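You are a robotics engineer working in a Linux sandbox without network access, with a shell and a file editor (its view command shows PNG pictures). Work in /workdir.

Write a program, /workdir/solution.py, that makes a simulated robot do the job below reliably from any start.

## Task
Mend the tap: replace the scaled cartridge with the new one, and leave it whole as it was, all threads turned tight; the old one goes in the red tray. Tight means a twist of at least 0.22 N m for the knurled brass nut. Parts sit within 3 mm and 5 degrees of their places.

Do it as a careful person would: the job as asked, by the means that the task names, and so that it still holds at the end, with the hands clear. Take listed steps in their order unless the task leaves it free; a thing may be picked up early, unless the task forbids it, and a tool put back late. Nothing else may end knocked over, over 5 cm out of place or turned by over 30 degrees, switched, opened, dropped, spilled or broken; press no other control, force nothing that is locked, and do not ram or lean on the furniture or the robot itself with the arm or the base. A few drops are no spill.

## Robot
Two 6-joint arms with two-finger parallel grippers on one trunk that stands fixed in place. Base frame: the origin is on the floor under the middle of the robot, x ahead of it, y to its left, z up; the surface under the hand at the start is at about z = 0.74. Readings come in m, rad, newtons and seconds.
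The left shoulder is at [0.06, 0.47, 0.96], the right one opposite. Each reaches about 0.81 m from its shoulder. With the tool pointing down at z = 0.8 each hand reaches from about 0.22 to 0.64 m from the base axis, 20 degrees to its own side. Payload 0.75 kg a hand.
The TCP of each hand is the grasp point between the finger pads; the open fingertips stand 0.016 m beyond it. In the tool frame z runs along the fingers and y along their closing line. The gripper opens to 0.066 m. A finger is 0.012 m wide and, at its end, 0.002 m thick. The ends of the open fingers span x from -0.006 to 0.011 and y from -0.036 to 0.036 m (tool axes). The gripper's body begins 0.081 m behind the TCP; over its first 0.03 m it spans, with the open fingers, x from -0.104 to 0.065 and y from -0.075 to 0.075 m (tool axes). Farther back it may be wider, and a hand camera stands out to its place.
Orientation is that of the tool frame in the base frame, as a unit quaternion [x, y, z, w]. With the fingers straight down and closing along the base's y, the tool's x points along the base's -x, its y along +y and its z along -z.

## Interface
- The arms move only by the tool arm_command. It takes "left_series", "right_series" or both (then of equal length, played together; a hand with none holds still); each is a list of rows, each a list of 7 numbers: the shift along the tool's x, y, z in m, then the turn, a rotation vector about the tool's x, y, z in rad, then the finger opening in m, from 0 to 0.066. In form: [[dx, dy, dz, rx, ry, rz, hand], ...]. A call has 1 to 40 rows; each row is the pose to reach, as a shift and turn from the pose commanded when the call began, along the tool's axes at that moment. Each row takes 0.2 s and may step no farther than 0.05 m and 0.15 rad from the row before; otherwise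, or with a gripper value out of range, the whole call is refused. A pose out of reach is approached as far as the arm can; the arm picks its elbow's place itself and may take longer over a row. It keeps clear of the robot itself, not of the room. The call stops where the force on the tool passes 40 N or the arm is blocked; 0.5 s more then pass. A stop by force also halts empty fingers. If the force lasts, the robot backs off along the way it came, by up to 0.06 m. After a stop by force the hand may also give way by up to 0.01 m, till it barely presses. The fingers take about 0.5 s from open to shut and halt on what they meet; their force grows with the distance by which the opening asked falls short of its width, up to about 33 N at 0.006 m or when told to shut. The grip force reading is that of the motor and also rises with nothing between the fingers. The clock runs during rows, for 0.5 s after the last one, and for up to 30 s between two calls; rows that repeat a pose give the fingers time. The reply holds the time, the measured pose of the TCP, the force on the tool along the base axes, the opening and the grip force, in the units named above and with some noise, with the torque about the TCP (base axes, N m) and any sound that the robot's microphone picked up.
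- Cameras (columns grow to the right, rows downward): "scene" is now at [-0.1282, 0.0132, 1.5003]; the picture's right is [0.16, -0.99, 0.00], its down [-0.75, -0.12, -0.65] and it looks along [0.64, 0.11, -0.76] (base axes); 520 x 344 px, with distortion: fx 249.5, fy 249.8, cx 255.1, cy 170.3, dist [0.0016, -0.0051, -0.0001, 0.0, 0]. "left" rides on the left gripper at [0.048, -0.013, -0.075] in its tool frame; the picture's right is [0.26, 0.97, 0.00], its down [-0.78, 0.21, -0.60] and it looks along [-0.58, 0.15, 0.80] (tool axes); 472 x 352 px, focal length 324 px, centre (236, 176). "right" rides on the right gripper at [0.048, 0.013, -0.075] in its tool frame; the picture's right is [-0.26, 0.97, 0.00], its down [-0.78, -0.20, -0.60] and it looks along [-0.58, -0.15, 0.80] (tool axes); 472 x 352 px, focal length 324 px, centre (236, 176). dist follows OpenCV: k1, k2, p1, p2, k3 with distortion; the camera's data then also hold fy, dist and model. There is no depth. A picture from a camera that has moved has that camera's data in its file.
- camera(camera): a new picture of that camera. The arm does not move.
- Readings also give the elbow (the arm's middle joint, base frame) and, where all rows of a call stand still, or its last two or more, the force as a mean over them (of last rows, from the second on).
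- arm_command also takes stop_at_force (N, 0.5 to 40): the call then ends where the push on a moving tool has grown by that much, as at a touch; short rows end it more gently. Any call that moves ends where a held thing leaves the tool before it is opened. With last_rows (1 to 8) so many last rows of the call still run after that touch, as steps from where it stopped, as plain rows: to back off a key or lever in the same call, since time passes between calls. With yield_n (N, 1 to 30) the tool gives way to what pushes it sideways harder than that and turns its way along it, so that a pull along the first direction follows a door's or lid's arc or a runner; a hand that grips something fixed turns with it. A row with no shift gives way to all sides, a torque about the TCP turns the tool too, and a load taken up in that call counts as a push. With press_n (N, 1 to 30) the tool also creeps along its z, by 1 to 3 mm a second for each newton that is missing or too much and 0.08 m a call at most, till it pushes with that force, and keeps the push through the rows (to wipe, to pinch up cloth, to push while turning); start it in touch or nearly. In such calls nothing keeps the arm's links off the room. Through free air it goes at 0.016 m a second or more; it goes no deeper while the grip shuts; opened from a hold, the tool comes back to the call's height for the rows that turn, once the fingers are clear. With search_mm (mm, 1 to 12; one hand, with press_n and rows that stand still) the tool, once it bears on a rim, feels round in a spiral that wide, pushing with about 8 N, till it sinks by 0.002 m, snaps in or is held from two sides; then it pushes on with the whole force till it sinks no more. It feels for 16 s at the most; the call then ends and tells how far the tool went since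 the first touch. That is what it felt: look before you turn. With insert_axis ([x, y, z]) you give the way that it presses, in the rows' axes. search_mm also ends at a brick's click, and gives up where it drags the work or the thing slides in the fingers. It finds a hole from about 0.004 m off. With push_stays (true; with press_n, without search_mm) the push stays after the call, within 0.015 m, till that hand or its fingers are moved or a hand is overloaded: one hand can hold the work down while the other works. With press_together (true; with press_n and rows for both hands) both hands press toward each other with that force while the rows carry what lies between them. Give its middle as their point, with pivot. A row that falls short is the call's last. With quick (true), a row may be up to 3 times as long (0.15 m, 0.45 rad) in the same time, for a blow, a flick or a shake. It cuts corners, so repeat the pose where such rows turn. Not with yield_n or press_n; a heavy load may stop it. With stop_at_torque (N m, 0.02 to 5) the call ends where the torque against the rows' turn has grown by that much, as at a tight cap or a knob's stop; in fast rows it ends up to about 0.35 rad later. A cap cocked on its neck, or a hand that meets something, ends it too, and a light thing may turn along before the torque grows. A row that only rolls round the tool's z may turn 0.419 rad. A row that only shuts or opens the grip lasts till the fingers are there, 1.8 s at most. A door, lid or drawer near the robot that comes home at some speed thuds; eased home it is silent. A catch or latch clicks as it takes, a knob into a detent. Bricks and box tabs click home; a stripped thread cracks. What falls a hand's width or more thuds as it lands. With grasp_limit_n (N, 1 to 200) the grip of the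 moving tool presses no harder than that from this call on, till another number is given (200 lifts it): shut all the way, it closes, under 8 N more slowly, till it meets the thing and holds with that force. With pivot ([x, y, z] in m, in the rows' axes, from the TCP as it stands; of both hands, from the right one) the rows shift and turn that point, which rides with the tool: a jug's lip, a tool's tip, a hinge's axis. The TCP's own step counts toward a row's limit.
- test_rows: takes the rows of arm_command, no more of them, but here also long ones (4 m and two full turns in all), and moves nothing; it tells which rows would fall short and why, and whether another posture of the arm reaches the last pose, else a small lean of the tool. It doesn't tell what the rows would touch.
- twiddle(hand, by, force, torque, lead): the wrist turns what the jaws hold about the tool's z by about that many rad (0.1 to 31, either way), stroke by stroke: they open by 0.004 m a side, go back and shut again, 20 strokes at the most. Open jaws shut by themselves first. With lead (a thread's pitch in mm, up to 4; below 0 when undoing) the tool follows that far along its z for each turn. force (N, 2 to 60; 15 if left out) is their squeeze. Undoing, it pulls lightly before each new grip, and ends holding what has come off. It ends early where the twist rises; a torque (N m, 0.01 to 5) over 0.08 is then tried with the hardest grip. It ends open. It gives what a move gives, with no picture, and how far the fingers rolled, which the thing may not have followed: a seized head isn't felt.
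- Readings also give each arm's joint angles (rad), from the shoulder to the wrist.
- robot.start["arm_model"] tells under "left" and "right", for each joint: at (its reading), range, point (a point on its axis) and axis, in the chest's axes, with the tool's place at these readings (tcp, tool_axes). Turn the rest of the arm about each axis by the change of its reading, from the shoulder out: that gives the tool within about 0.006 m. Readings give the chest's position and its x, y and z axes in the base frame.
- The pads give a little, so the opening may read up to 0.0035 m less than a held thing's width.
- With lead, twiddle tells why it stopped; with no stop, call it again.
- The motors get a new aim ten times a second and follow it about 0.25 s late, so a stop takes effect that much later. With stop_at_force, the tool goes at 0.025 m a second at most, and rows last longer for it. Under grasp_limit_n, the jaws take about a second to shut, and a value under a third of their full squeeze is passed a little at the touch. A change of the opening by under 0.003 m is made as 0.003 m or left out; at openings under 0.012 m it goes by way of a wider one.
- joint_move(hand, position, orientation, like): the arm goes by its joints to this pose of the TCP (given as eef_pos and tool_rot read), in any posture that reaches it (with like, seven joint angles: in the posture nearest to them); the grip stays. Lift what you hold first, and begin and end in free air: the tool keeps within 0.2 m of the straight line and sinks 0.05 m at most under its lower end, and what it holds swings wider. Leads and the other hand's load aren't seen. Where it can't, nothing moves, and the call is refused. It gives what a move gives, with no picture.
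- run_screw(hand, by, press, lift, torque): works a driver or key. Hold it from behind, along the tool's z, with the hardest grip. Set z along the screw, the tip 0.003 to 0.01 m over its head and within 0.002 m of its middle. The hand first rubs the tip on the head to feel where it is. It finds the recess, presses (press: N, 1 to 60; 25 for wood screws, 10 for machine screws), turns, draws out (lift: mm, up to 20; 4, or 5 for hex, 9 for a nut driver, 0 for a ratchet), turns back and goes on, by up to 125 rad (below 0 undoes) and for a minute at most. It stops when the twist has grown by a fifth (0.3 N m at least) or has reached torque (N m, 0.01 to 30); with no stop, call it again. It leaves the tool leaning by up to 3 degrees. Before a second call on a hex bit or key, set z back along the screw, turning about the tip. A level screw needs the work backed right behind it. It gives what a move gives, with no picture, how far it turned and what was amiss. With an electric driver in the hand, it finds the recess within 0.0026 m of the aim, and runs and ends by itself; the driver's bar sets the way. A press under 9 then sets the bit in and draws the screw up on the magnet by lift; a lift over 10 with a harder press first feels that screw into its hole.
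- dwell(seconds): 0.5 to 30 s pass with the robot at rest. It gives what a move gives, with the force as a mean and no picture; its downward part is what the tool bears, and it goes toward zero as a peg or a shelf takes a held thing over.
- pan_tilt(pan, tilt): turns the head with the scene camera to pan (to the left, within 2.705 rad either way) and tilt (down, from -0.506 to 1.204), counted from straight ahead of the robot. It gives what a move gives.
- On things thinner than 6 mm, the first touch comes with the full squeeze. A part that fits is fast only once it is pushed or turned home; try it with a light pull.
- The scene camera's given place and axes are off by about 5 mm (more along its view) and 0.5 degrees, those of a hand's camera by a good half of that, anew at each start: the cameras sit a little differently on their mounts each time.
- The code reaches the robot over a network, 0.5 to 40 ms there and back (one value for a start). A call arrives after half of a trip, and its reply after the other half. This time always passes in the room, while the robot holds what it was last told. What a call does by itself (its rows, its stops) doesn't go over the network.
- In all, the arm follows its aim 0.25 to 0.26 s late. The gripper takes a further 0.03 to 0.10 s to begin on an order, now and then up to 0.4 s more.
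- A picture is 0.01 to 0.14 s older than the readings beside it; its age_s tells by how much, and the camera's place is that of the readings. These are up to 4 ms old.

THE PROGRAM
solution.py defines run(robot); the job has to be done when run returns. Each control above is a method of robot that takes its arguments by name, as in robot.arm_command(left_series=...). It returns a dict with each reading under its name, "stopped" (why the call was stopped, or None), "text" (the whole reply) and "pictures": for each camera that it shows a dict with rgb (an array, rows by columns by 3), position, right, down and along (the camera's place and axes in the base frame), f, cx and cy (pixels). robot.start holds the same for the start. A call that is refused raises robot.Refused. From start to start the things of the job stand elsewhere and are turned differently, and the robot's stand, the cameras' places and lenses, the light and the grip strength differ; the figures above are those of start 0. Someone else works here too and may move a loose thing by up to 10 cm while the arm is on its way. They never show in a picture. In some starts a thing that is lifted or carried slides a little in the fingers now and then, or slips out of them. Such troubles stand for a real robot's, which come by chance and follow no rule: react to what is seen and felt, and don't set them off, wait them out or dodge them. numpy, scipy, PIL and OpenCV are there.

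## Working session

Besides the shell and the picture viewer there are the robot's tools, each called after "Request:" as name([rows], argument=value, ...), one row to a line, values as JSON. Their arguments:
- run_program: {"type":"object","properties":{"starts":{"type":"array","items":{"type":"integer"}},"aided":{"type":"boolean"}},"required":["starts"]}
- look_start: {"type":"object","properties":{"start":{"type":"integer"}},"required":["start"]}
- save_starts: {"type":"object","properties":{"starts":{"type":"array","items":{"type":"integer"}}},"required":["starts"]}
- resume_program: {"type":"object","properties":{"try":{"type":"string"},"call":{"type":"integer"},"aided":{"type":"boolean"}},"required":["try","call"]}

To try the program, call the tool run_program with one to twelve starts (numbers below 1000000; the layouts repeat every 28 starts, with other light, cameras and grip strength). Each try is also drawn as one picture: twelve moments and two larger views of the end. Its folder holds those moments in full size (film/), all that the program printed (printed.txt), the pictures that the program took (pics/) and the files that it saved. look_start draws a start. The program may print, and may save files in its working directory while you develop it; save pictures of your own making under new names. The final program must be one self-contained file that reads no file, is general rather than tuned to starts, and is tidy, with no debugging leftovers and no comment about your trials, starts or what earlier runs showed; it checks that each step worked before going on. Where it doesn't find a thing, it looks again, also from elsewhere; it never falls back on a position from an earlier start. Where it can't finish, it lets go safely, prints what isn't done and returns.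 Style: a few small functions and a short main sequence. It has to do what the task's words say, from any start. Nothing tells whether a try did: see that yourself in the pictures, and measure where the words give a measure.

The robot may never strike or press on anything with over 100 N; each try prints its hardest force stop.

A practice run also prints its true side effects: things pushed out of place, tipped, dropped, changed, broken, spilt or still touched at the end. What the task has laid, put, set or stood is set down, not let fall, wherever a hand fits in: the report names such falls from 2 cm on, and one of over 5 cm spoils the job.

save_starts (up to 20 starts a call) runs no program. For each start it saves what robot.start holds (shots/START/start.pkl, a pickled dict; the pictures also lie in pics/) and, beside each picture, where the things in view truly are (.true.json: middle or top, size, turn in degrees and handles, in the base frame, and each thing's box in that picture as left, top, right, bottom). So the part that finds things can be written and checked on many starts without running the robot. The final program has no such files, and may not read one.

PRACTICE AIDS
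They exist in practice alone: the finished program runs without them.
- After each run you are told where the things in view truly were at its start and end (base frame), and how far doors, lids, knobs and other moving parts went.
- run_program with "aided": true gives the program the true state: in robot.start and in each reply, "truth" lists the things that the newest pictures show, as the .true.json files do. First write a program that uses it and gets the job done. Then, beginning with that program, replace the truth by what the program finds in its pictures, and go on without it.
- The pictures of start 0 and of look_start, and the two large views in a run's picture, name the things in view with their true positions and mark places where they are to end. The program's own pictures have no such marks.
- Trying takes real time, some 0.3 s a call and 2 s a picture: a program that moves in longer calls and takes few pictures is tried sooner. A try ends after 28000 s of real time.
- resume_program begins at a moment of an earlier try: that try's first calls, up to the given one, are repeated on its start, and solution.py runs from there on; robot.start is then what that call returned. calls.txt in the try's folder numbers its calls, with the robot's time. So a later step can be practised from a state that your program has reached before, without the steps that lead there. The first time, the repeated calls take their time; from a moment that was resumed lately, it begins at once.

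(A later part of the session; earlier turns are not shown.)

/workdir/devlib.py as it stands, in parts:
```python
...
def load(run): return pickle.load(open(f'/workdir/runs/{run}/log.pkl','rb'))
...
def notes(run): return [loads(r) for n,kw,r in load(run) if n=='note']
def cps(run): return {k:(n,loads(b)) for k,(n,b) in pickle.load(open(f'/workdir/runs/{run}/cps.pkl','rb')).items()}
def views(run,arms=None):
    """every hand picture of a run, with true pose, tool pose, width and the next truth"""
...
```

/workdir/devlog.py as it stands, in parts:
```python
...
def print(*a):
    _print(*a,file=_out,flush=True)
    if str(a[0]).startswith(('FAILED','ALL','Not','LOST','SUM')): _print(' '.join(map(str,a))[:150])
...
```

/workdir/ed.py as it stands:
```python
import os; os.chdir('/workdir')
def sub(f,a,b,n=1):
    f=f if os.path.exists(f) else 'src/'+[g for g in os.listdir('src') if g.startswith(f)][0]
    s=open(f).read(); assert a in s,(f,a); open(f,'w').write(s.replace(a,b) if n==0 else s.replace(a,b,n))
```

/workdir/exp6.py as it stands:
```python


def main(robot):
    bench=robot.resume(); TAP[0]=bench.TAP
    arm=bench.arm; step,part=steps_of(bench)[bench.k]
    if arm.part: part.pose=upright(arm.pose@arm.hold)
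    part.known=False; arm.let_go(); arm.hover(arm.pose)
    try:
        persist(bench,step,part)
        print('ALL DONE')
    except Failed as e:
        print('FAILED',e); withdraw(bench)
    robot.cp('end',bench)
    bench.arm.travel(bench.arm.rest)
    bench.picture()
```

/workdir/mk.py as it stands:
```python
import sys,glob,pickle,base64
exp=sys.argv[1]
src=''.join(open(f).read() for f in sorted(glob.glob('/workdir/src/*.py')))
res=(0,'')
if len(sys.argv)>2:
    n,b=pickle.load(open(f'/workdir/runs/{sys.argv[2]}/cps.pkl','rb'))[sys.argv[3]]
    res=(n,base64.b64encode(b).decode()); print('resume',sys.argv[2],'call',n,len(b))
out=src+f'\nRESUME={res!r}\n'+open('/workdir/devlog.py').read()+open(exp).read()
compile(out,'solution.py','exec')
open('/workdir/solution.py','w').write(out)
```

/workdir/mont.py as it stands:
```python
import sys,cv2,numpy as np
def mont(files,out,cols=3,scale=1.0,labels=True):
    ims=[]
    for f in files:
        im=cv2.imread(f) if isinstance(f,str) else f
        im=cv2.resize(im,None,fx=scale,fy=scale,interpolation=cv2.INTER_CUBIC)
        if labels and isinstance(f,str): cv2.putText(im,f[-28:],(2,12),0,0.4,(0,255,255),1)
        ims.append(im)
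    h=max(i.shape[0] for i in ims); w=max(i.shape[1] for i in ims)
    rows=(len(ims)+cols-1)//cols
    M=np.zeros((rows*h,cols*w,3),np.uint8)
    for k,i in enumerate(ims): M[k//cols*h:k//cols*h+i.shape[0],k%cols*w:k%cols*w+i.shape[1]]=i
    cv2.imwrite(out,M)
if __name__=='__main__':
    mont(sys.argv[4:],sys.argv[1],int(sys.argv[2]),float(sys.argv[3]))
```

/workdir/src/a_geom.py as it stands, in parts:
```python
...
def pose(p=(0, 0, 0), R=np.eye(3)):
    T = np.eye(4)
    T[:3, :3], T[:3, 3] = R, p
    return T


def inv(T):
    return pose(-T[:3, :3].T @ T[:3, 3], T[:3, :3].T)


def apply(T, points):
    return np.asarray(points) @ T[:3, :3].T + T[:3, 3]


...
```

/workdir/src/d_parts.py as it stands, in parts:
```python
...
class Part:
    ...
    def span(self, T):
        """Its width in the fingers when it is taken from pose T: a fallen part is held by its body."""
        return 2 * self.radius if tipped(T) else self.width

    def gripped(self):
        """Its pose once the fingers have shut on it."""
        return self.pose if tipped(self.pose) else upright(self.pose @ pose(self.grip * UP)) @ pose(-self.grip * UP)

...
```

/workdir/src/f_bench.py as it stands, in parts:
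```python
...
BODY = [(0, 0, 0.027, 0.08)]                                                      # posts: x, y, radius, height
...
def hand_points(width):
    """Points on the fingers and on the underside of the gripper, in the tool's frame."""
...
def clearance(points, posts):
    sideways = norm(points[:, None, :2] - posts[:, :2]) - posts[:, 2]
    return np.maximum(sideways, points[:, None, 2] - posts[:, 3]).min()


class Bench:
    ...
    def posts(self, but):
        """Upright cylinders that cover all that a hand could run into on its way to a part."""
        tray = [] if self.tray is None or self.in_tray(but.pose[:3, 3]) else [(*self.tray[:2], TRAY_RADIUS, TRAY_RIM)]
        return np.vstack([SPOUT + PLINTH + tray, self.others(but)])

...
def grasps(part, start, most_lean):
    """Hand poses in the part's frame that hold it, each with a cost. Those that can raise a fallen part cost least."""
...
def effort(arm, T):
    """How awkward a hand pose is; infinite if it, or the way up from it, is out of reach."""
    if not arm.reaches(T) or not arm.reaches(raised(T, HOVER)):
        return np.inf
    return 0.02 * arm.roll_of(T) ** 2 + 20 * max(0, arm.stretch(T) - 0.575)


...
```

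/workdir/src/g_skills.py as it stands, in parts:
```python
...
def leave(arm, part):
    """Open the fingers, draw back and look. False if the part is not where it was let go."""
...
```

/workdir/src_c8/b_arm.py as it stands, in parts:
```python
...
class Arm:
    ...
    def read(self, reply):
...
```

```bash
cd /workdir && cat src/b_arm.py; cat devlib.py
```

```text
# ---------------------------------------------------------------- arms

JOINTS = [0, 1, 3, 4, 5, 6]
OPEN = 0.066
UPPER, CRANK, FORE, WRIST = 0.30588, 0.1974, 0.3, 0.19975    # link lengths; the upper arm's bend
REACH = 0.594                                                # shoulder to wrist, with the elbow still bent
SAFE, HOVER = 0.195, 0.16                                    # heights of the TCP: to cross the table, just over the tap


def opening(width):
    return min(OPEN, width + 0.019)


class Arm:
    """One arm. Poses are true TCP poses in the tap's frame, once calibrate() has fitted the model."""

    def __init__(self, robot, side):
        self.robot, self.side = robot, side
        model = robot.start['arm_model'][side]
        self.sense = np.array([1, 1, 1, 1, 1, 1] if side == 'right' else [-1, 1, 1, -1, 1, -1])
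        self.root = np.array(robot.start['chest position']) + model['point'][1]
        self.limits = np.transpose(np.array(model['range'])[JOINTS] + [0.02, -0.02])
        self.offsets, self.base = np.zeros(6), np.eye(4)
        self.grip, self.way, self.gain = OPEN, np.ones(6), np.ones(3)
        self.part = self.hold = self.held_width = None
        self.calibrated = self.astray = self.snapped = False
        self.read(robot.start)
        self.aim = self.q
        self.mount = self.given_mount = inv(self.forward(self.q)) @ camera_pose(robot.start['pictures'][side])

    def forward(self, q):
        """TCP pose in the base frame."""
        R = turn(q[0]) @ pitch(q[1] + q[2])
        wrist = self.root + UPPER * turn(q[0]) @ pitch(q[1] + CRANK) @ UP + FORE * R @ UP
        R = R @ turn(q[3]) @ pitch(q[4]) @ turn(q[5])
        return pose(wrist + WRIST * R @ UP, R)

    def inverse(self, T):
        """Joints for a TCP pose in the base frame; beyond reach the arm points at it."""
        wrist = T[:3, 3] - WRIST * T[:3, 2] - self.root
        bend = np.arccos(np.clip((wrist @ wrist - UPPER ** 2 - FORE ** 2) / (2 * UPPER * FORE), -0.9, 0.985))
        upper = np.arctan2(norm(wrist[:2]), wrist[2]) - np.arctan2(FORE * np.sin(bend), UPPER + FORE * np.cos(bend))
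        M = (turn(bearing(wrist)) @ pitch(upper + bend)).T @ T[:3, :3]
        return np.array([bearing(wrist), upper - CRANK, bend + CRANK,
                         bearing(M[:, 2]), np.arccos(M[2, 2]), np.arctan2(M[2, 1], -M[2, 0])])

    def jacobian(self, q):
        T = self.forward(q)
        return np.transpose([gap(T, self.forward(q + 1e-5 * e)) / 1e-5 for e in np.eye(6)])

    def fuse(self, q, T, weight=(8, 8, 8, 1, 1, 1)):
        """The joint readings, refined by a pose reading."""
        weight = np.array(weight)
        J = self.jacobian(q) * weight[:, None]
        return q + np.linalg.solve(J.T @ J + 0.5 * np.eye(6), J.T @ (weight * gap(self.forward(q), T)))

    def true_pose(self, q):
        return self.base @ self.forward(q + self.offsets)

    def joints_for(self, goal):
        return self.inverse(inv(self.base) @ goal) - self.offsets

    @property
    def pose(self):
        return self.true_pose(self.q)

    @property
    def shoulder(self):
        return apply(self.base, self.root)

    def distance(self, position):
        return norm((position - self.shoulder)[..., :2])

    def roll_of(self, T):
        """How far the hand is turned from the plane of the arm."""
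        return wrap(hand_yaw(T) - bearing(T[:3, 3] - self.shoulder))

    def attitude(self, T):
        """The hand's lean from straight down (two angles) and its roll, as seen from the plane of the arm."""
        R = turn(-bearing(T[:3, 3] - self.shoulder)) @ T[:3, :3]
        lean = np.cross(R[:, 2], UP) / np.sinc(np.arccos(min(1, -R[2, 2])) / np.pi)
        return np.r_[lean[:2], wrap(hand_yaw(rot(-lean) @ R))]

    def stretch(self, T):
        return norm(T[:3, 3] - WRIST * T[:3, 2] - self.shoulder)

    def meets_trunk(self, T):
        """Whether the hand is too near the robot's own front; it needs more room when turned, leant back or low."""
        (across, _, forward, x), _, (_, _, _, z), _ = inv(self.base) @ T
        return x < 0.26 + 0.05 * min(0, across) + 0.13 * max(0, forward) - 0.3 * (z - 0.77)

    def reaches(self, T):
        """Whether the arm can take the pose with its joints well within their ranges and its wrist bent."""
        if not 0.2 < self.stretch(T) < REACH or self.meets_trunk(T):
            return False
        roll, (swing, bend, spin) = self.roll_of(T), self.joints_for(T)[3:]
        return abs(swing) < 1.9 and 0.35 < bend < 2.1 and max(abs(roll), abs(spin)) < 2.9 and abs(spin + roll) < 2

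    def leant(self, T, pivot=None):
        """The pose, leant back about the TCP or a given point until it is near enough."""
        pivot = T[:3, 3] if pivot is None else pivot
        across = np.cross(pivot - self.shoulder, UP)
        for lean in np.arange(0, 1, 0.01):
            option = pose(pivot, rot(lean * across / norm(across))) @ shifted(T, -pivot)
            if self.stretch(option) < REACH:
                return option
        return T

    def read(self, reply):
        self.reply = reply
        value = lambda name: np.array(reply[f'{self.side}_{name}'])
        reading = pose(value('eef_pos'), Rotation.from_quat(value('tool_rot')).as_matrix())
        self.q = self.fuse(value('joint angles')[JOINTS] * self.sense, reading)
        self.width = float(value('grip_width'))
        self.force = self.base[:3, :3] @ value('contact_force')
        self.torque = self.base[:3, :3] @ value('ft_torque')
        self.snapped |= any('heard' in line and 'snap' in line for line in reply['text'].splitlines())

    def command(self, rows, **options):
        """One call to the robot. False if it was stopped or fell short; the robot then aims at where the hand is."""
        self.read(self.robot.arm_command(**{self.side + '_series': rows}, **options))
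        stopped = self.reply['stopped'] or 'out of reach' in self.reply['text']
        if stopped:
            self.aim, self.astray = self.q, True
        if self.part and self.width < self.held_width - 0.004:
            raise Lost
        return not stopped

    def lag(self, q, way):
        """By how much the aim must lead each loaded joint to turn it one way (1, -1) or neither (0)."""
        out = norm((self.forward(q)[:3, 3] - self.root)[:2]) - 0.55
        ahead = [0.0025, -0.005 - 0.025 * out, -0.004, 0.0025, 0.0045, 0.0033]
        back = [-0.0025, -0.050 - 0.084 * out, -0.014, -0.0025, -0.0035, -0.0033]
        return (np.add(ahead, back) + way * np.subtract(ahead, back)) / 2

    def send(self, aims, **options):
        """Play joint aims, one per row."""
        steps = [inv(self.forward(self.aim)) @ self.forward(aim) for aim in aims]
        self.aim = aims[-1]
        return self.command([[*T[:3, 3].tolist(), *rotvec(T[:3, :3]).tolist(), self.grip] for T in steps], **options)

    def play(self, aims, rest=1, **options):
        """Play joint aims, with rows put in where a step would be too long."""
        rows = [self.aim]
        for aim in np.clip(aims, *self.limits):
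            T = self.forward(rows[-1])
            step = gap(T, self.forward(aim))
            n = int(max(norm(step[:3]) / 0.043, norm(step[3:]) / 0.135)) + 1
            rows += [self.inverse(moved(T, step * k / n)) for k in range(1, n)] + [aim]
        rows = rows[1:] + rows[-1:] * rest
        return all(self.send(rows[k:k + 40], **options) for k in range(0, len(rows), 40))

    def follow(self, path, **options):
        """Go through true poses, one per row, with the joints' friction made up for."""
        q, aims = self.q, []
        for goal in path:
            step = self.joints_for(goal) - q
            self.way = np.where(np.abs(step) > 0.0007, np.sign(step), self.way)
            q = q + step
            aims.append(q + self.lag(q, self.way))
        return self.play(aims, **options)

    def hold_still(self, depth=0.0):
        """Stay in place with no joint straining against its friction, or bear down as if to sink by some depth."""
        self.way = np.sign(depth) * np.array([0, 1, 1, 0, 0, 0])
        q = self.joints_for(shifted(self.pose, -depth * UP))
        self.play([q + self.lag(q, self.way)], rest=0)

    def line(self, start, goal, step):
        """Poses on the straight way, with the wrist turning within its range."""
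        first, last = (np.r_[T[:3, 3], self.attitude(T)] for T in (start, goal))
        n = int(max(norm((last - first)[:3]) / step, norm((last - first)[3:]) / 0.115)) + 1
        return [pose(x[:3], turn(bearing(x[:3] - self.shoulder)) @ rot([*x[3:5], 0]) @ hand_rot(x[5]))
                for x in np.linspace(first, last, n + 1)[1:]]

    def go(self, *goals, step=0.025, **options):
        path = [self.pose]
        for goal in goals:
            path += self.line(path[-1], goal, step)
        return self.follow(path[1:], **options)

    def travel(self, goal):
        """Go up to the safe height, across, and down to the goal."""
        up, over = (self.leant(raised(T, SAFE)) for T in (self.pose, goal))
        if self.astray:
            self.go(up)
            self.sync()
        self.go(up, up, over, over, goal)

    def hover(self, T):
        self.travel(self.leant(raised(T, SAFE)))

    def circle(self, T, radius):
        """Go round a pose and end at it; this frees a part that binds or is caught on a rim."""
        self.follow([shifted(T, turn(k * np.pi / 5) @ [radius, 0, 0]) for k in range(11)] + [T])

    def roll(self, angle, step, **options):
        """Turn the hand about its own axis, clockwise as seen from above."""
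        angles = np.linspace(0, angle, int(abs(angle) / step) + 2).tolist()
        for k in range(1, len(angles), 39):
            rows = [[0, 0, 0, 0, 0, a - angles[k - 1], self.grip] for a in angles[k:k + 39]]
            self.aim = self.aim + np.r_[np.zeros(5), rows[-1][5]]
            if not self.command(rows + rows[-1:], **options):
                return False
        return True

    def set_grip(self, width):
        if width != self.grip:
            self.grip = width
            self.send([self.aim] * 3)

    def let_go(self):
        """Stop pushing, and open the fingers."""
        self.part = None
        self.hold_still()
        self.set_grip(self.grip or opening(self.width))
        if self.astray:
            self.sync()

    def jump(self, aim):
        """A free move by the joints; it also tells us exactly what the aim is."""
        T = self.forward(aim)
        self.read(self.robot.joint_move(hand=self.side, position=T[:3, 3].tolist(),
                                        orientation=Rotation.from_matrix(T[:3, :3]).as_quat().tolist(),
                                        like=np.insert(aim * self.sense, 2, 0).tolist()))
        self.aim, self.astray = aim, False

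    def sync(self):
        """Aim at where the hand is, after the robot has moved the aim by itself."""
        with contextlib.suppress(self.robot.Refused):
            self.jump(self.q + self.lag(self.q, 0))

    @property
    def rest(self):
        """A pose clear of the work and of the scene camera's view."""
        return self.base @ pose([0.26, 0.93 * self.root[1], 1.07], DOWN)

    def look(self):
        view = View(self.robot.camera(camera=self.side)['pictures'][self.side], self.gain)
        view.q = self.fuse(self.q, view.pose @ inv(self.given_mount), (30, 30, 30, 10, 10, 10))
        view.pose = self.true_pose(view.q) @ self.mount
        return view


import glob,pickle,sys,io
for f in sorted(glob.glob('/workdir/src/*.py')): exec(compile(open(f).read(),f,'exec'))
from mont import mont
np.set_printoptions(precision=4,suppress=True,linewidth=220)
class Fake:
    def __init__(s,start): s.start=start
def load(run): return pickle.load(open(f'/workdir/runs/{run}/log.pkl','rb'))
def loads(b):
    u=pickle.Unpickler(io.BytesIO(b)); u.persistent_load=lambda k: None if k=='robot' else globals()[k]; return u.load()
def notes(run): return [loads(r) for n,kw,r in load(run) if n=='note']
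def cps(run): return {k:(n,loads(b)) for k,(n,b) in pickle.load(open(f'/workdir/runs/{run}/cps.pkl','rb')).items()}
def views(run,arms=None):
    """every hand picture of a run, with true pose, tool pose, width and the next truth"""
    L=[l for l in load(run) if l[0]!='note']
    if arms is None:
        arms=list(cps(run).values())[-1][1]
        if not isinstance(arms,list): arms=arms.arms
    out=[]
    for k,(n,kw,r) in enumerate(L):
        if 'left_eef_pos' in r:
            for a in arms: a.read(r)
        if n=='camera' and kw['camera']!='scene':
            a=[a for a in arms if a.side==kw['camera']][0]
            class R: camera=lambda s,camera:r
            a.robot=R(); v=a.look(); v.tool=a.true_pose(v.q); v.width=a.width; v.side=a.side; v.k=k
            v.truth={t['name']:t for t in r.get('truth',[]) if 'centre' in t}; out.append(v)
    return out
def circle(r,z,n=72,c=(0,0)):
    t=np.linspace(0,2*np.pi,n); return np.c_[c[0]+r*np.cos(t),c[1]+r*np.sin(t),np.full(n,z)]
def crop(v,centre,half,scale,lines=(),dots=(),gamma=1.0):
    c=np.round(v.project(np.array(centre,float))).astype(int)
    M=np.array([[scale,0,scale*(half-c[0])],[0,scale,scale*(half-c[1])]],float)
    im=cv2.warpAffine(255*(v.rgb[...,::-1]/255)**gamma,M,(int(2*half*scale),)*2,flags=cv2.INTER_CUBIC).clip(0,255).astype(np.uint8).copy()
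    cols=[(0,255,0),(255,0,255),(255,255,0),(0,0,255),(0,255,255),(255,128,0)]
    for i,l in enumerate(lines):
        for p in v.project(np.array(l,float)):
            cv2.circle(im,tuple(np.round((M@np.r_[p,1])*8).astype(int).tolist()),6,cols[i%6],-1,cv2.LINE_AA,3)
    for i,l in enumerate(dots):
        for p in l: cv2.circle(im,tuple(np.round((M@np.r_[p,1])*8).astype(int).tolist()),8,cols[(i+3)%6],-1,cv2.LINE_AA,3)
    return im
```

```bash
cd /workdir && cat > t70.py <<'E'
from devlib import *
run='049_start3038'
L=[l for l in load(run) if l[0]!='note']
bench=list(cps(run).values())[-1][1]
arm=bench.main
for k,(n,kw,r) in enumerate(L):
    if 'left_eef_pos' in r and n=='arm_command' and (abs(r['t']-812)<3 or abs(r['t']-887)<3):
        arm.read(r)
        print(k,r['t'],arm.pose[:3,3],arm.pose[:3,2],'x',arm.pose[:3,0],arm.force,arm.torque,r['stopped'], arm.q)
        print([l for l in r['text'].split('\n') if not l.startswith(('left_','right_','chest','head'))])
        P=apply(arm.pose,hand_points(0.033)); posts=bench.posts(bench.parts[-1])
        print('clear',clearance(P,np.array(BODY)), clearance(P,posts))
V=views(run)
ims=[]
for v in V:
    r=L[v.k][2]
    if abs(r.get('t',0)-810)<3 or abs(r.get('t',0)-884.7)<3: ims.append(v.rgb[...,::-1].astype(np.uint8))
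print(len(ims))
print(arm.shoulder, inv(arm.base)[:3,3])
E
OMP_NUM_THREADS=1 python3 t70.py
```

```text
92 810.0 [ 0.0159 -0.1018  0.0571] [ 0.1131 -0.7067 -0.6984] x [ 0.1099  0.7075 -0.6981] [-14.5208 -17.2993   6.8   ] [ 0.1707  0.0988 -0.24  ] None [ 0.8385  1.1986  0.6211 -0.6225  1.8436  2.4537]
['t: 810.0', "right joints allow a turn about the tool's z of: [0.524, -5.411]", 'stops so far: 1, the hardest at 40 N']
clear -0.015626456296040342 -0.015626456296040342
94 812.3 [ 0.0173 -0.1294  0.0642] [ 0.0321 -0.7618 -0.647 ] x [ 0.0079  0.6475 -0.762 ] [-7.4493 -7.0483  2.5   ] [ 0.0302  0.0298 -0.03  ] None [ 0.7976  1.2055  0.6179 -0.6404  1.9281  2.3143]
['t: 812.3', "right joints allow a turn about the tool's z of: [0.698, -5.236]", 'stops so far: 1, the hardest at 40 N']
clear 0.0008432238275401863 0.0008432238275401863
95 813.3 [ 0.0202 -0.1266  0.0666] [ 0.0421 -0.7527 -0.657 ] x [ 0.0178  0.6581 -0.7528] [-17.0228 -17.5819   3.9   ] [-0.149  0.151 -0.1  ] None [ 0.7977  1.2073  0.5994 -0.6405  1.9251  2.3155]
['t: 813.3', "right joints allow a turn about the tool's z of: [0.698, -5.236]", 'stops so far: 1, the hardest at 40 N']
clear -0.0026022983064119577 -0.0026022983064119577
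96 814.0 [ 0.0214 -0.1257  0.0674] [ 0.0456 -0.7492 -0.6608] x [ 0.0219  0.6621 -0.7491] [ 9.4785 11.2343 -1.1   ] [-0.1398  0.031  -0.12  ] None [ 0.7973  1.2088  0.591  -0.6405  1.9244  2.3157]
['t: 814.0', "right joints allow a turn about the tool's z of: [0.698, -5.236]", 'stops so far: 1, the hardest at 40 N']
clear -0.0038224568294206833 -0.0038224568294206833
113 884.7 [ 0.0165 -0.1017  0.0559] [ 0.1045 -0.709  -0.6974] x [ 0.1092  0.7052 -0.7005] [-15.5222 -17.4923   5.1   ] [ 0.0103  0.0399 -0.14  ] None [ 0.8361  1.2173  0.5879 -0.6213  1.862   2.4432]
['t: 884.7', "right joints allow a turn about the tool's z of: [0.524, -5.411]", 'stops so far: 1, the hardest at 40 N']
clear -0.016897330272186095 -0.016897330272186095
115 887.0 [ 0.0187 -0.13    0.0615] [ 0.0406 -0.7689 -0.6381] x [ 0.0123  0.639  -0.7691] [ 0.3007  0.0979 -0.3   ] [ 0.1696 -0.0612  0.08  ] None [ 0.7989  1.2175  0.609  -0.6541  1.9278  2.3162]
['t: 887.0', "right joints allow a turn about the tool's z of: [0.698, -5.236]", 'stops so far: 1, the hardest at 40 N']
clear 0.0011644951518992863 0.0011644951518992863
116 887.9 [ 0.0203 -0.1284  0.0667] [ 0.0436 -0.7663 -0.641 ] x [ 0.0192  0.6421 -0.7664] [-0.6111 -1.5958 -0.6   ] [-0.1294  0.0909 -0.09  ] None [ 0.799   1.2176  0.5888 -0.6576  1.939   2.3107]
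['t: 887.9', "right joints allow a turn about the tool's z of: [0.698, -5.236]", 'stops so far: 1, the hardest at 40 N']
clear -0.0009277885282985253 -0.0009277885282985253
117 888.7 [ 0.0194 -0.1289  0.0616] [ 0.0432 -0.7647 -0.6429] x [ 0.0192  0.644  -0.7648] [15.4034 14.7931 -4.1   ] [-0.1994  0.0914 -0.08  ] None [ 0.799   1.2176  0.605  -0.6517  1.9248  2.3221]
['t: 888.7', "right joints allow a turn about the tool's z of: [0.698, -5.236]", 'stops so far: 1, the hardest at 40 N']
clear -0.00020184152174676506 -0.00020184152174676506
0
[-0.405  -0.3985  0.2171] [ 0.462  -0.0687  0.7429]
```

```bash
cd /workdir && cat > p21.py <<'E'
from ed import sub
sub('f_','''    """Points on the fingers and on the underside of the gripper, in the tool's frame."""''','''    """Points on the fingers, under the gripper and along the way that its edges come, in the tool's frame."""''')
sub('f_','''    return np.array(fingers + body)
''','''    edges = [(x, y, z - back) for x, y, z in body if x in (-0.104, 0.065) for back in (0.025, 0.05, 0.075)]
    return np.array(fingers + body + edges)
''')
E
python3 p21.py && OMP_NUM_THREADS=1 python3 -c "
from devlib import *
print(hand_points(0.03).shape)" && cat t69.py && time OMP_NUM_THREADS=1 python3 t69.py | tail -5; python3 mk.py exp6.py 047_start3038 lost354
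```

```text
(130, 3)
import time,collections
from devlib import *
cnt=collections.Counter(); C={}
for run,cp,ip,T in pickle.load(open('cases.pkl','rb')):
    b=C.setdefault(run,cps(run))[cp][1]; part=b.parts[ip]; part.pose=T; b.misses=[]
    t=time.time(); plan=plan_shove(b,part); cnt[bool(plan)]+=1
    if not plan or time.time()-t>3: print(run,part.name,(apply(T,part.middle)*1000).round(),round(np.degrees(bearing(T[:3,2]))),bool(plan),round(time.time()-t,1), None if b.tray is None else round(norm(apply(T,part.middle)[:2]-b.tray[:2])*1000))
print(cnt)
046_start3043 new cartridge [-92. -23.  17.] 140 False 2.7 238
046_start3044 old cartridge [99. 42. 17.] -1 False 1.3 182
046_start3045 old cartridge [-18. 202.  17.] 70 False 5.3 24
046_start3054 nut [-91.  13.  23.] -128 False 1.0 169
Counter({True: 36, False: 19})
resume 047_start3038 call 354 596730
real	1m12.773s
user	1m11.936s
sys	0m0.736s
```

Request:
resume_program(try="047_start3038", call=354, aided=true)

```text
start 3038: the program ran to its end; ended at 1126 s after 266 calls; force stops 0; side effects: none; picture: runs/050_start3038/film.png
truly, at the start (base frame, m): new cartridge middle [0.44, -0.247, 0.774], turned 22.0 degrees; chrome shroud middle [0.462, -0.07, 0.831], turned -90.0 degrees; tap lever middle [0.428, -0.07, 0.866], turned -90.0 degrees; red tray top [0.466, 0.123, 0.744], turned -96.0 degrees; red tray middle [0.466, 0.123, 0.752], turned -96.0 degrees; leaflet middle [0.664, -0.129, 0.873], turned -88.0 degrees; valve head middle [0.467, 0.37, 0.767], turned -90.0 degrees; valve head middle [0.387, 0.41, 0.767], turned -90.0 degrees; thermometer middle [0.557, 0.38, 0.76], turned -90.0 degrees; valve head middle [0.467, 0.45, 0.767], turned -90.0 degrees
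truly, at the end (base frame, m): new cartridge middle [0.461, -0.07, 0.834], turned -91.0 degrees; knurled brass nut middle [0.342, 0.004, 0.756], turned 74.0 degrees; chrome shroud middle [0.369, -0.302, 0.761], turned -17.0 degrees; tap lever middle [0.338, -0.172, 0.752], turned -123.0 degrees; scaled cartridge middle [0.46, 0.121, 0.778], turned -42.0 degrees; red tray top [0.466, 0.123, 0.744], turned -96.0 degrees; valve head middle [0.387, 0.41, 0.767], turned -90.0 degrees; valve head middle [0.467, 0.45, 0.767], turned -90.0 degrees; valve head middle [0.467, 0.37, 0.767], turned -90.0 degrees; air vent middle [0.557, 0.45, 0.783], turned -90.0 degrees; thermometer middle [0.557, 0.38, 0.76], turned -90.0 degrees; drilled block middle [0.557, 0.415, 0.751], turned -90.0 degrees
LOST t624.9 p[-145.5 -206.2  195. ] tilt[-0.3  0. ] yaw31.5 F[-1.  -1.5 -7.9] M[ 0.19 -0.16  0.02] w0.0 ff25.8
LOST t734.7 p[  23.7 -140.5  195.2] tilt[0.1 0.2] yaw-2.7 F[-2.5 -1.4 -7.1] M[ 0.17 -0.2  -0.01] w52.2 ff0.1
LOST t836.4 p[   0.2 -169.4  195.1] tilt[ 0.5 -0.1] yaw105.1 F[-2.1 -0.1 -6.8] M[ 0.04 -0.24  0.02] w52.2 ff0.0
LOST t943.4 p[   2.7 -167.2  195. ] tilt[0.4 0.9] yaw105.0 F[-2.3 -1.2 -6.1] M[ 0.17 -0.14 -0.01] w52.2 ff0.0
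LOST t1057.9 p[  16.9 -286.7  196.4] tilt[ 9.8 34. ] yaw-104.3 F[-2.4  1.4 -7.7] M[ 0.01 -0.18 -0.17] w52.2 ff0.0
ALL DONE
```

```bash
cd /workdir && grep -v "slide" runs/050_start3038/log.txt | grep -v '^ \[' | grep -v 'SEEN scan' | cut -c1-200 | tail -50
```

```text
STEP put_on new cartridge
agreed 0.7329120475873699 [[ 0.4538 -0.3583 -0.8159 -0.1211]
push from t618.2 p[-156.8 -245.2   31.9] tilt[0.1 0. ] yaw31.6 F[3.1 1.8 4.4] M[-0.13  0.17 -0.03] w0.0 ff26.2 err[0.5 0.6 1.4] [ 0.  -0.1 -0.1]
push to t621.9 p[-142.5 -206.    30.3] tilt[-0.1  0. ] yaw31.5 F[-7.3 -6.5  3.6] M[ 0.05 -0.17  0.09] w0.0 ff25.6 err[-1.3  1.  -0.2] [ 0.   0.1 -0.2]
LOST t624.9 p[-145.5 -206.2  195. ] tilt[-0.3  0. ] yaw31.5 F[-1.  -1.5 -7.9] M[ 0.19 -0.16  0.02] w0.0 ff25.8
CP lost380 380
STEP put_on new cartridge
agreed 0.7563665152470826 [[-0.5722 -0.1902 -0.7977 -0.1156]
   SEEN see new cartridge 0.72 p[-116.2 -165.6   16.9] yaw127.6 tilt[-45.3 -35.1] moved[-0.6 -2.4 -1.9] TRUTHERR[23.6 21.4 34.9] 90 truetilt 90 call 400
   SEEN see new cartridge 0.72 p[-116.  -165.9   16. ] yaw127.4 tilt[-45.3 -35. ] moved[ 0.1 -0.2 -0.9] TRUTHERR[23.8 21.2 34. ] 89 truetilt 90 call 405
shut t698.9 p[-134.1 -179.9   25.1] tilt[-1.  -0.3] yaw37.2 F[ 0.3 -0.4  0.7] M[-0.11  0.18 -0.02] w33.1 ff32.7
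   SEEN hand [0.79, 0.8, 0.8] new cartridge 0.79 p[  45.3 -145.9  184.2] yaw85.8 tilt[-57.2   4. ] moved[ 1.  -0.4 -0.1] TRUTHERR[30.8 -0.8 34.2] 90 truetilt 91 call 417
   SEEN see new cartridge 0.81 p[  50.4 -142.5   15.8] yaw86.6 tilt[-57.2   3.1] moved[ 0.7  1.  -0.2] TRUTHERR[31.9 -0.5 33.8] 90 truetilt 90 call 429
LOST t734.7 p[  23.7 -140.5  195.2] tilt[0.1 0.2] yaw-2.7 F[-2.5 -1.4 -7.1] M[ 0.17 -0.2  -0.01] w52.2 ff0.1
CP lost430 430
STEP put_on new cartridge
agreed 0.7842670877569461 [[ 0.0539  0.0121 -0.9985  0.051 ]
   SEEN see new cartridge 0.78 p[  50.3 -142.6   15.7] yaw86.4 tilt[-57.2   3.1] moved[-0.7 -1.9 -3.3] TRUTHERR[31.8 -0.5 33.7] 89 truetilt 90 call 449
   SEEN see new cartridge 0.85 p[  50.2 -143.    15.7] yaw86.2 tilt[-57.2   3.3] moved[-0.1 -0.4  0. ] TRUTHERR[31.7 -0.9 33.7] 89 truetilt 90 call 454
shut t807.1 p[  26.  -140.8   23.6] tilt[-1.5 -0.2] yaw-3.5 F[ 1.3 -0.   0.1] M[-0.06  0.23 -0.01] w33.1 ff32.7
   SEEN hand [0.62, 0.6, 0.6] new cartridge 0.62 p[  -3.  -145.1  189.5] yaw-166.5 tilt[ 13.4 -55.7] moved[0.2 0.3 0. ] TRUTHERR[-8.7 30.4 34.5] 92 truetilt 91 call 463
   SEEN see new cartridge 0.78 p[  -3.7 -143.5   16.6] yaw-165.9 tilt[ 14.3 -55.5] moved[-0.   0.2 -0.1] TRUTHERR[-9.3 30.  34.6] 89 truetilt 90 call 475
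LOST t836.4 p[   0.2 -169.4  195.1] tilt[ 0.5 -0.1] yaw105.1 F[-2.1 -0.1 -6.8] M[ 0.04 -0.24  0.02] w52.2 ff0.0
CP lost476 476
STEP put_on new cartridge
agreed 0.8050395689814147 [[-0.9641  0.0518  0.2604 -0.004 ]
   SEEN see new cartridge 0.79 p[  -3.8 -143.5   16.9] yaw-165.4 tilt[ 14.4 -55.5] moved[ 0.2 -1.7  0.2] TRUTHERR[-9.4 30.1 34.9] 90 truetilt 90 call 495
   SEEN see new cartridge 0.70 p[  -3.9 -143.4   15.8] yaw-165.4 tilt[ 14.4 -55.5] moved[-0.1  0.1 -1.1] TRUTHERR[-9.5 30.2 33.8] 90 truetilt 90 call 500
shut t916.9 p[   1.8 -167.4   24.4] tilt[-0.1 -0.4] yaw104.6 F[-0.2  0.1  0.2] M[ 0.01 -0.14  0.05] w33.1 ff33.4
   SEEN hand [0.66, 0.66, 0.66] new cartridge 0.66 p[  -3.6 -145.4  188.3] yaw-166.5 tilt[ 13.4 -55.7] moved[ 0.1  0.2 -0.1] TRUTHERR[-9.3 30.2 34.3] 92 truetilt 91 call 510
   SEEN see new cartridge 0.79 p[  -4.6 -144.8   16.7] yaw-165.8 tilt[ 14.  -55.6] moved[-0.5 -1.   0.3] TRUTHERR[-9.2 29.8 34.7] 90 truetilt 90 call 522
LOST t943.4 p[   2.7 -167.2  195. ] tilt[0.4 0.9] yaw105.0 F[-2.3 -1.2 -6.1] M[ 0.17 -0.14 -0.01] w52.2 ff0.0
CP lost523 523
STEP put_on new cartridge
agreed 0.8215849527791641 [[ 0.6509 -0.7234  0.2305 -0.0055]
   SEEN see new cartridge 0.86 p[  -4.5 -145.1   15.2] yaw14.6 tilt[ 14.3 -55.5] moved[ 1.  -2.7 -2.1] TRUTHERR[-9.2 29.4 33.2] -89 truetilt 90 call 542
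   SEEN see new cartridge 0.81 p[  -4.2 -145.2   15.2] yaw14.0 tilt[ 14.  -55.6] moved[ 0.3 -0.  -0.1] TRUTHERR[-8.9 29.4 33.2] -90 truetilt 90 call 547
shut t1023.7 p[   3.1 -173.7   22.7] tilt[-11.3  44. ] yaw104.6 F[-2.2 -0.3 -0.1] M[0.09 0.06 0.06] w33.1 ff32.8
   SEEN hand [0.86, 0.89, 0.89] new cartridge 0.86 p[  25.8 -252.1  169. ] yaw-140.3 tilt[ 0.2 -0.2] moved[-0.3  0.  -0. ] TRUTHERR[-1.3 -1.  -1. ] -95 truetilt 0 call 556
   SEEN see new cartridge 0.85 p[  25.3 -251.7   -0.8] yaw-140.9 tilt[-0.1 -0.2] moved[ 0.1 -0.   0.6] TRUTHERR[-0.7 -1.6 -0.8] -93 truetilt 0 call 569
LOST t1057.9 p[  16.9 -286.7  196.4] tilt[ 9.8 34. ] yaw-104.3 F[-2.4  1.4 -7.7] M[ 0.01 -0.18 -0.17] w52.2 ff0.0
CP lost570 570
STEP put_on new cartridge
   SEEN see new cartridge 0.83 p[  25.  -249.9    0.4] yaw-52.3 tilt[ 0.1 -0.2] moved[ 0.  -0.1  0.9] TRUTHERR[-1.   0.2  0.4] -4 truetilt 0 call 580
   SEEN see new cartridge 0.78 p[  25.1 -250.    -0.6] yaw-50.0 tilt[0.1 0. ] moved[ 0.1 -0.1 -1.1] TRUTHERR[-0.9  0.1 -0.6] -2 truetilt 0 call 585
shut t1086.6 p[  23.5 -249.7   67.3] tilt[-0.5 -0.4] yaw-50.3 F[-8.3 -3.4  0. ] M[ 0.15 -0.21 -0.04] w7.8 ff33.0
   SEEN hand [0.59, 0.6, 0.58] new cartridge 0.59 p[ -1.6   3.9 122.3] yaw-0.2 tilt[ 0.  -0.5] moved[ 0.  -0.1 -4.2] TRUTHERR[-0.1 -0.1 -0.7] 1 truetilt 0 call 595
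   SEEN see new cartridge 0.84 p[-0.1  0.1 60.5] yaw-1.4 tilt[0.  0.8] moved[-0.1  0.1  0.5] TRUTHERR[-0.6  0.1  0.5] -0 truetilt 1 call 616
ALL DONE
CP end 617
```

```bash
cd /workdir && cat > t71.py <<'E'
from devlib import *
import time
run='050_start3038'
C=cps(run)
N=[n for n in notes(run)]
for name,T in (('lost430',None),('lost476',None),('lost523',None)):
    b=C[name][1]; part=b.parts[-1]; 
    # use the pose seen at leave()
    L=[l for l in load(run) if l[0]!='note']
    print(name,part.pose[:3,3],part.known)
    start=part.gripped(); posts=b.posts(part); hand=hand_points(part.span(start))
    for grasp,cost in grasps(part,start,0.91):
        T=start@grasp
        print('   ',round(cost,2),round(effort(b.main,T),2),round(clearance(apply(T,hand),posts)*1000,1),T[:3,2])
E
OMP_NUM_THREADS=1 python3 t71.py; cat src/d_parts.py
```

```text
lost430 [ 0.0504 -0.1425  0.0158] True
    2.18 inf -13.7 [-0.7822  0.0418 -0.6216]
    0.18 0.01 -8.7 [ 0.7822 -0.0418 -0.6216]
    0.13 0.13 -3.5 [ 0.6043 -0.0323 -0.7961]
    2.13 inf -13.5 [-0.6043  0.0323 -0.7961]
    2.0 0.13 19.5 [ 0.  0. -1.]
    2.0 0.01 11.3 [ 0.  0. -1.]
    2.08 0.13 1.2 [-0.3889  0.0208 -0.9211]
    2.08 0.01 16.5 [ 0.3889 -0.0208 -0.9211]
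lost476 [-0.0037 -0.1435  0.0166] True
    2.18 0.07 -11.9 [ 0.1956 -0.7585 -0.6216]
    0.18 0.03 3.2 [-0.1956  0.7585 -0.6216]
    0.13 0.07 1.0 [-0.1511  0.586  -0.7961]
    2.13 0.03 -15.0 [ 0.1511 -0.586  -0.7961]
    2.0 0.07 25.1 [ 0. -0. -1.]
    2.0 0.03 30.9 [ 0. -0. -1.]
    2.08 0.07 21.9 [ 0.0972 -0.3771 -0.9211]
    2.08 0.03 18.8 [-0.0972  0.3771 -0.9211]
lost523 [-0.0046 -0.1448  0.0167] True
    2.18 0.07 -11.7 [ 0.1909 -0.7597 -0.6216]
    0.18 0.03 4.8 [-0.1909  0.7597 -0.6216]
    0.13 0.07 2.8 [-0.1475  0.5869 -0.7961]
    2.13 0.03 -15.0 [ 0.1475 -0.5869 -0.7961]
    2.0 0.07 27.0 [ 0.  0. -1.]
    2.0 0.03 29.4 [ 0. -0. -1.]
    2.08 0.07 21.7 [ 0.0949 -0.3777 -0.9211]
    2.08 0.03 17.5 [-0.0949  0.3777 -0.9211]
# ---------------------------------------------------------------- the parts and their pose in a picture

BOARD = np.array([0.05, 0.075, 0.009])                           # the tap's board: half depth, half width, height
SIGHT = np.geomspace(0.0007, 0.08, 16)                           # steps along a line of sight
STANDING = np.array([0.007, 0.007, 0.004, 0.004, 0.004, 0.08])   # how far a standing part may be from its guess,
TILTED = np.array([0.005, 0.005, 0.004, 0.12, 0.12, 0.08])       # one that sits askew,
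IN_HAND = np.array([0.006, 0.001, 0.006, 0.01, 0.15, 0.05])      # and one in the fingers, along the tool's axes


class Part:
    """A turned part. Its frame is at its foot and lines up with the tap's frame when it is seated.

    Sizes are in mm: the heights of its seat and of the grip, its width in the fingers, its rims and
    stem as (radius, height) from the foot up, a ring on its top as (colour test, radius, height),
    straight edges (rods) by their ends, spots as (point, radius, 1 for red or -1 for blue), and the
    travel of its thread or catch. The push with which it is put in is in newtons.
    """

    def __init__(self, name, seat, grip, width, push, rims, ring, rods=(), spots=(), stem=(), travel=0):
        self.name, self.push, self.colour, self.keyed = name, push, ring[0], bool(spots)
        self.seat, self.grip, self.width = pose(seat / 1000 * UP), grip / 1000, width / 1000
        self.travel = travel / 1000
        self.profile = np.array([*rims, *stem]) / 1000
        self.radius, self.height = self.profile.max(0)
        self.wall = self.profile[self.profile[:, 0] > self.radius - 0.0005, 1].max()
        self.middle = rims[-1][1] / 2000 * UP
        self.spots = [(np.array(point) / 1000, size / 1000, sign) for point, size, sign in spots]
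        self.top = np.array([turn(a) @ [ring[1], 0, ring[2]] for a in np.arange(12) * np.pi / 6]) / 1000
        edges = [(turn(a) @ [r, 0, z], turn(a)[:, 1]) for r, z in rims for a in np.arange(40) * np.pi / 20]
        self.round = len(edges)
        for p, q in np.array(rods):
            shares = np.linspace(0.15, 0.85, 4 + int(norm(q - p) / 5))
            edges += [(p + share * (q - p), (q - p) / norm(q - p)) for share in shares]
        self.points, self.along = np.moveaxis(np.array(edges), 1, 0) / [[[1000]], [[1]]]
        self.pose, self.known = self.seat, True

    @property
    def rolls(self):
        """Whether it can lie on its side at any turn; the lever comes to rest on its handle."""
        return self.name != 'lever'

    def span(self, T):
        """Its width in the fingers when it is taken from pose T: a fallen part is held by its body."""
        return 2 * self.radius if tipped(T) else self.width

    def gripped(self):
        """Its pose once the fingers have shut on it."""
        return self.pose if tipped(self.pose) else upright(self.pose @ pose(self.grip * UP)) @ pose(-self.grip * UP)

    def resting(self, place, R):
        """Its pose with orientation R, with its middle over a place and its lowest point at that height."""
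        return pose(place - np.r_[(R @ self.middle)[:2], (self.points @ R[2]).min()], R)

    def above(self, T):
        """How high it is at pose T over its seat, the board or the table."""
        middle = apply(T, self.middle)
        if norm(middle[:2]) < 0.035:
            return middle[2] - apply(self.seat, self.middle)[2]
        return apply(T, self.points[:self.round])[:, 2].min() - BOARD[2] * (np.abs(middle) < BOARD)[:2].all()

    def patch(self, R):
        """Points of it that show from above when it is turned by R, and the test that their colour should pass."""
        if not tipped(R):
            return self.top @ R.T, self.colour
        if self.rolls:
            return R @ self.middle + self.top * [1, 1, 0], self.colour
        if tipped(R) == 1:
            return R @ self.middle + self.radius * UP + self.top * [0.4, 0.4, 0], is_shiny
        return self.top * [1, 1, 0], is_shiny

    def sees(self, eye, points):
        """Which of its points the part does not itself hide from an eye in its frame."""
        ray = points[:, None] + (eye - points)[:, None] / norm(eye - points)[:, None, None] * SIGHT[:, None]
        radius = np.interp(ray[..., 2], self.profile[:, 1], self.profile[:, 0], left=0, right=0)
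        return (norm(ray[..., :2]) > radius - 0.0001).all(1)

    def edges(self, view, T, rims_only=False):
        """The points of its edges that are in view at pose T, and the edges' directions there."""
        eye = apply(inv(T), view.pose[:3, 3])
        count = self.round if (self.rolls if tipped(T) else rims_only) else None
        points, along = self.points[:count], self.along[:count]
        if tipped(T):
            flanks = bearing(eye) + np.arccos(min(1, self.radius / norm(eye[:2]))) * np.array([-1, 1])
            outline = [turn(a) @ [self.radius, 0, z * self.wall] for a in flanks for z in np.linspace(0.1, 0.9, 12)]
            points, along = np.r_[points, outline], np.r_[along, [UP] * len(outline)]
        seen = self.sees(eye, points) & view.shows(apply(T, points))
        return points[seen], along[seen]


def cartridge(name, colour, rims):
    top = [turn(k * np.pi / 2) @ [4.2, 4.2, 67.5] for k in range(5)]
    rods = [*zip(top, top[1:]), *[(p, p * [1, 1, 0.72]) for p in top[:4]]]
    rims = [(17.3, 0), *rims, (17.4, 39), (12.3, 39.5), (12.4, 46.5)]
    return Part(name, seat=60, grip=61, width=7.8, push=20, rims=rims, ring=(colour, 15, 39), rods=rods,
                spots=[((-18.8, 0, 18), 3, 1)], stem=[(4.2, 48), (4.2, 68)])


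def make_parts():
    handle = [((-26, y, 21.5), (-89, y, 22.5)) for y in (-10, 10)] + [((-90.5, -9, 22.5), (-90.5, 9, 22.5))]
    dots = [((-12, 4, 23.5), 2.4, 1), ((-12, -4, 23.5), 2.4, -1)]
    return (Part('lever', seat=113, grip=13, width=46.8, push=14, rims=[(23.9, 0), (23.9, 21), (21.9, 23.4)],
                 ring=(is_pale, 17, 23), rods=handle, spots=dots, travel=1.5),
            Part('shroud', seat=70, grip=24, width=51, push=14, rims=[(26, 0), (26, 35), (24.1, 39), (14.1, 41)],
                 ring=(is_pale, 19, 40), travel=1.5),
            Part('nut', seat=73.5, grip=18, width=45.6, push=10, rims=[(22.8, 0), (22.9, 29.9), (22, 31), (12.9, 31.1)],
                 ring=(is_brass, 17.5, 31), travel=4),
            cartridge('old cartridge', is_pale, []),
            cartridge('new cartridge', is_blue, [(17.4, 8.7)]))


@functools.lru_cache(maxsize=8)
def edge_field(view, blur):
    """Per pixel, how clear an edge is and twice the angle of its normal, as a complex number."""
    log = cv2.GaussianBlur(np.log(view.rgb + 20), (0, 0), 0.8)
    slope = cv2.Sobel(log, -1, 1, 0, scale=1 / 8) + 1j * cv2.Sobel(log, -1, 0, 1, scale=1 / 8)
    field = (slope * slope).sum(-1)
    field /= np.abs(field) + 0.03 ** 2
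    return cv2.GaussianBlur(field.real, (0, 0), blur) + 1j * cv2.GaussianBlur(field.imag, (0, 0), blur)


def edge_scores(view, blur, edges, poses):
    """For each pose, the mean strength of the picture's edges along those of the model."""
    points, along = (e @ poses[:, :3, :3].transpose(0, 2, 1) for e in edges)
    points += poses[:, None, :3, 3]
    pixels = view.project(points)
    way = (view.project(points + 1e-4 * along) - pixels) @ [1, 1j] + 1e-12
    inside = view.shows(points)
    column, row = np.moveaxis(np.round(pixels).astype(int), -1, 0) * inside
    strength = -(edge_field(view, blur)[row, column] * np.conj(way) / way).real
    return (strength * inside).sum(1) / max(len(edges[0]), 50)


def nudged(guess, frame, steps):
    """Copies of a pose, each shifted and turned by one row of steps along the axes of a frame."""
    moves = np.tile(np.eye(4), (len(steps), 1, 1))
    moves[:, :3, :3], moves[:, :3, 3] = Rotation.from_rotvec(steps[:, 3:]).as_matrix(), steps[:, :3]
    return frame @ moves @ inv(frame) @ guess


def tints(view, points, sign):
    """How red (sign 1) or blue (-1) the picture is at some points."""
    log = np.log(view.colours(view.project(points)) + 20)
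    return log[..., 1 - sign] - log[..., 1]


def part_marks(view, part, T, span):
    """Points of the part, with the pixels and normals of the edges and spots that the picture shows near them."""
    points, along = part.edges(view, T)
    pixels, normal = normals(view, apply(T, points), UP, along @ T[:3, :3].T)
    steps, rgb = profiles(view, pixels, normal, span + 1)
    strength = norm(rgb[:, 3:] - rgb[:, :-3]) / (rgb.mean((1, 2))[:, None] + 20)
    steps = (steps[3:] + steps[:-3]) / 2
    found = pixels + normal * peak_offsets(steps, strength * (1 - 0.4 * (steps / span) ** 2))[:, None]
    seen = strength.max(1) > 0.1
    rows = list(zip(points[seen], found[seen], normal[seen]))
    for point, size, sign in () if tipped(T) else part.spots:
        patch = apply(T, point) + level_grid((0, 0), 1.6 * size, size / 8, 0) @ view.pose[:3, :3].T
        tint = tints(view, patch, sign)
        weight = np.clip(tint - (tint.max() + np.percentile(tint, 30)) / 2, 0, None) + 1e-9
        if tint.max() > 0.3 and part.sees(apply(inv(T), view.pose[:3, 3]), point[None])[0]:
            middle = (view.project(patch) * weight[..., None]).sum((0, 1)) / weight.sum()
            rows += [(point, middle, n) for n in 2 * np.eye(2)]
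    return [np.array([row[k] for row in rows]).reshape(-1, n) for k, n in enumerate((3, 2, 2))]


def fit_part(view, part, guess, spread, frame=None):
    """The part's pose near a guess, within a spread along the axes of a frame, and how clearly it is seen."""
    def misfit(x):
        T = nudged(guess, frame, x[None])[0]
        return np.r_[x / spread, ((view.project(apply(T, points)) - pixels) * normal).sum(1)]

    frame = pose(apply(guess, part.middle)) if frame is None else frame
    random, steps = np.random.default_rng(0), np.zeros((1, 6))
    for blur, share, keep in ((3, 1, 24), (1.6, 0.25, 8), (0.8, 0.08, 1)):
        steps = np.repeat(steps, 1200 // len(steps), 0) + share * random.uniform(-1, 1, (1200, 6)) * spread
        steps = steps[np.argsort(-edge_scores(view, blur, part.edges(view, guess), nudged(guess, frame, steps)))[:keep]]
    for span in (3, 2, 2):
        points, pixels, normal = part_marks(view, part, nudged(guess, frame, steps)[0], span)
        steps[0] = least_squares(misfit, steps[0], x_scale=spread, loss='soft_l1', f_scale=0.4, max_nfev=6).x
    poses = nudged(guess, frame, steps)
    return poses[0], edge_scores(view, 0.5, part.edges(view, poses[0]), poses)[0] * (part.above(poses[0]) > -0.008)


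def agreed(views, part, guess):
    """The best fit near a guess, and the mean score in the three pictures that show it best."""
    fits = sorted((fit_part(view, part, guess, STANDING) for view in views), key=lambda fit: -fit[1])[:3]
    return fits[0][0], np.mean([score for _, score in fits])


def spun(view, part, T):
    """The pose turned about its axis so that the part's spots match, and whether they do."""
    if tipped(T) and not part.rolls:
        return T, True
    poses = nudged(T, T, np.outer(np.radians(np.arange(0, 360, 3)), [0, 0, 0, 0, 0, 1]))
    match = np.ones(len(poses))
    for point, _, sign in part.spots:
        points = poses[:, :3, :3] @ point + T[:3, 3]
        seen = part.sees(apply(inv(T), view.pose[:3, 3]), apply(inv(T), points))
        match = np.minimum(match, tints(view, points, sign) * seen)
    match = sum(np.roll(match, k) for k in range(-2, 3)) / 5
    return poses[match.argmax()], match.max() > 0.25 or tipped(T)


def ways_to_rest(part, places):
    """Orientations in which the part can have come to rest, each with the places of its foot."""
    standing = upright(part.pose)[:3, :3]
    ways = [standing] + [pitch(np.pi)] * (part.name in ('nut', 'shroud'))
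    fallen = [pitch(np.pi / 2)] if part.rolls else [pitch(np.pi), *[pitch(np.pi / 2) @ turn(a) for a in (-1.73, 1.73)]]
    ways += [turn(a) @ R for a in np.arange(36) * np.pi / 18 for R in fallen]
    rests = [(R, places + part.resting(np.zeros(3), R)[:3, 3]) for R in ways]
    column = np.vstack([level_grid((0, 0), 0.004, 0.004, z).reshape(-1, 3) for z in np.arange(0, 0.03, 0.003)])
    tilts = [turn(k * np.pi / 4) @ [lean, 0, 0] for lean in (0.2, 0.4, 0.65) for k in range(8)]
    leans = [standing] + [rot(tilt) @ standing for tilt in tilts]
    near_tap = norm(part.pose[:2, 3]) < 0.08
    return rests + [(R, part.seat[:3, 3] + column + part.middle - R @ part.middle) for R in leans if near_tap]


def scan(view, part, places):
    """The best pose of the part at one of these places or on the tap, its score, and whether its turn is known."""
    guesses, best = [], (None, 0, False)
    for R, feet in ways_to_rest(part, places):
        ring, colour = part.patch(R)
        feet = feet[view.shows(feet + R @ part.middle)]
        feet = feet[colour(view.colours(view.project(feet[:, None] + ring))).mean(1) > 0.4]
        if len(feet):
            edges = part.edges(view, pose(view.pose[:3, 3] + 0.25 * view.pose[:3, 2], R), rims_only=True)
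            scores = edge_scores(view, 1.5, edges, nudged(pose(R=R), np.eye(4), np.c_[feet, 0 * feet]))
            for _ in range(2):
                guesses.append((scores.max(), pose(feet[scores.argmax()], R)))
                scores[norm(feet - feet[scores.argmax()]) < 0.02] = -1
    guesses.sort(key=lambda guess: -guess[0])
    for kind in range(3):
        for T in [T for _, T in guesses if tipped(T) == kind][:4]:
            T, _ = fit_part(view, part, spun(view, part, T)[0], TILTED if on_tap(T) else STANDING)
            T, sure = spun(view, part, T)
            T, score = fit_part(view, part, T, STANDING / 2)
            if part.above(T) < (0.035 if on_tap(T) else 0.012):
                best = max(best, (T, score - 0.04 * bool(kind), sure), key=lambda found: found[1])
    return best
```

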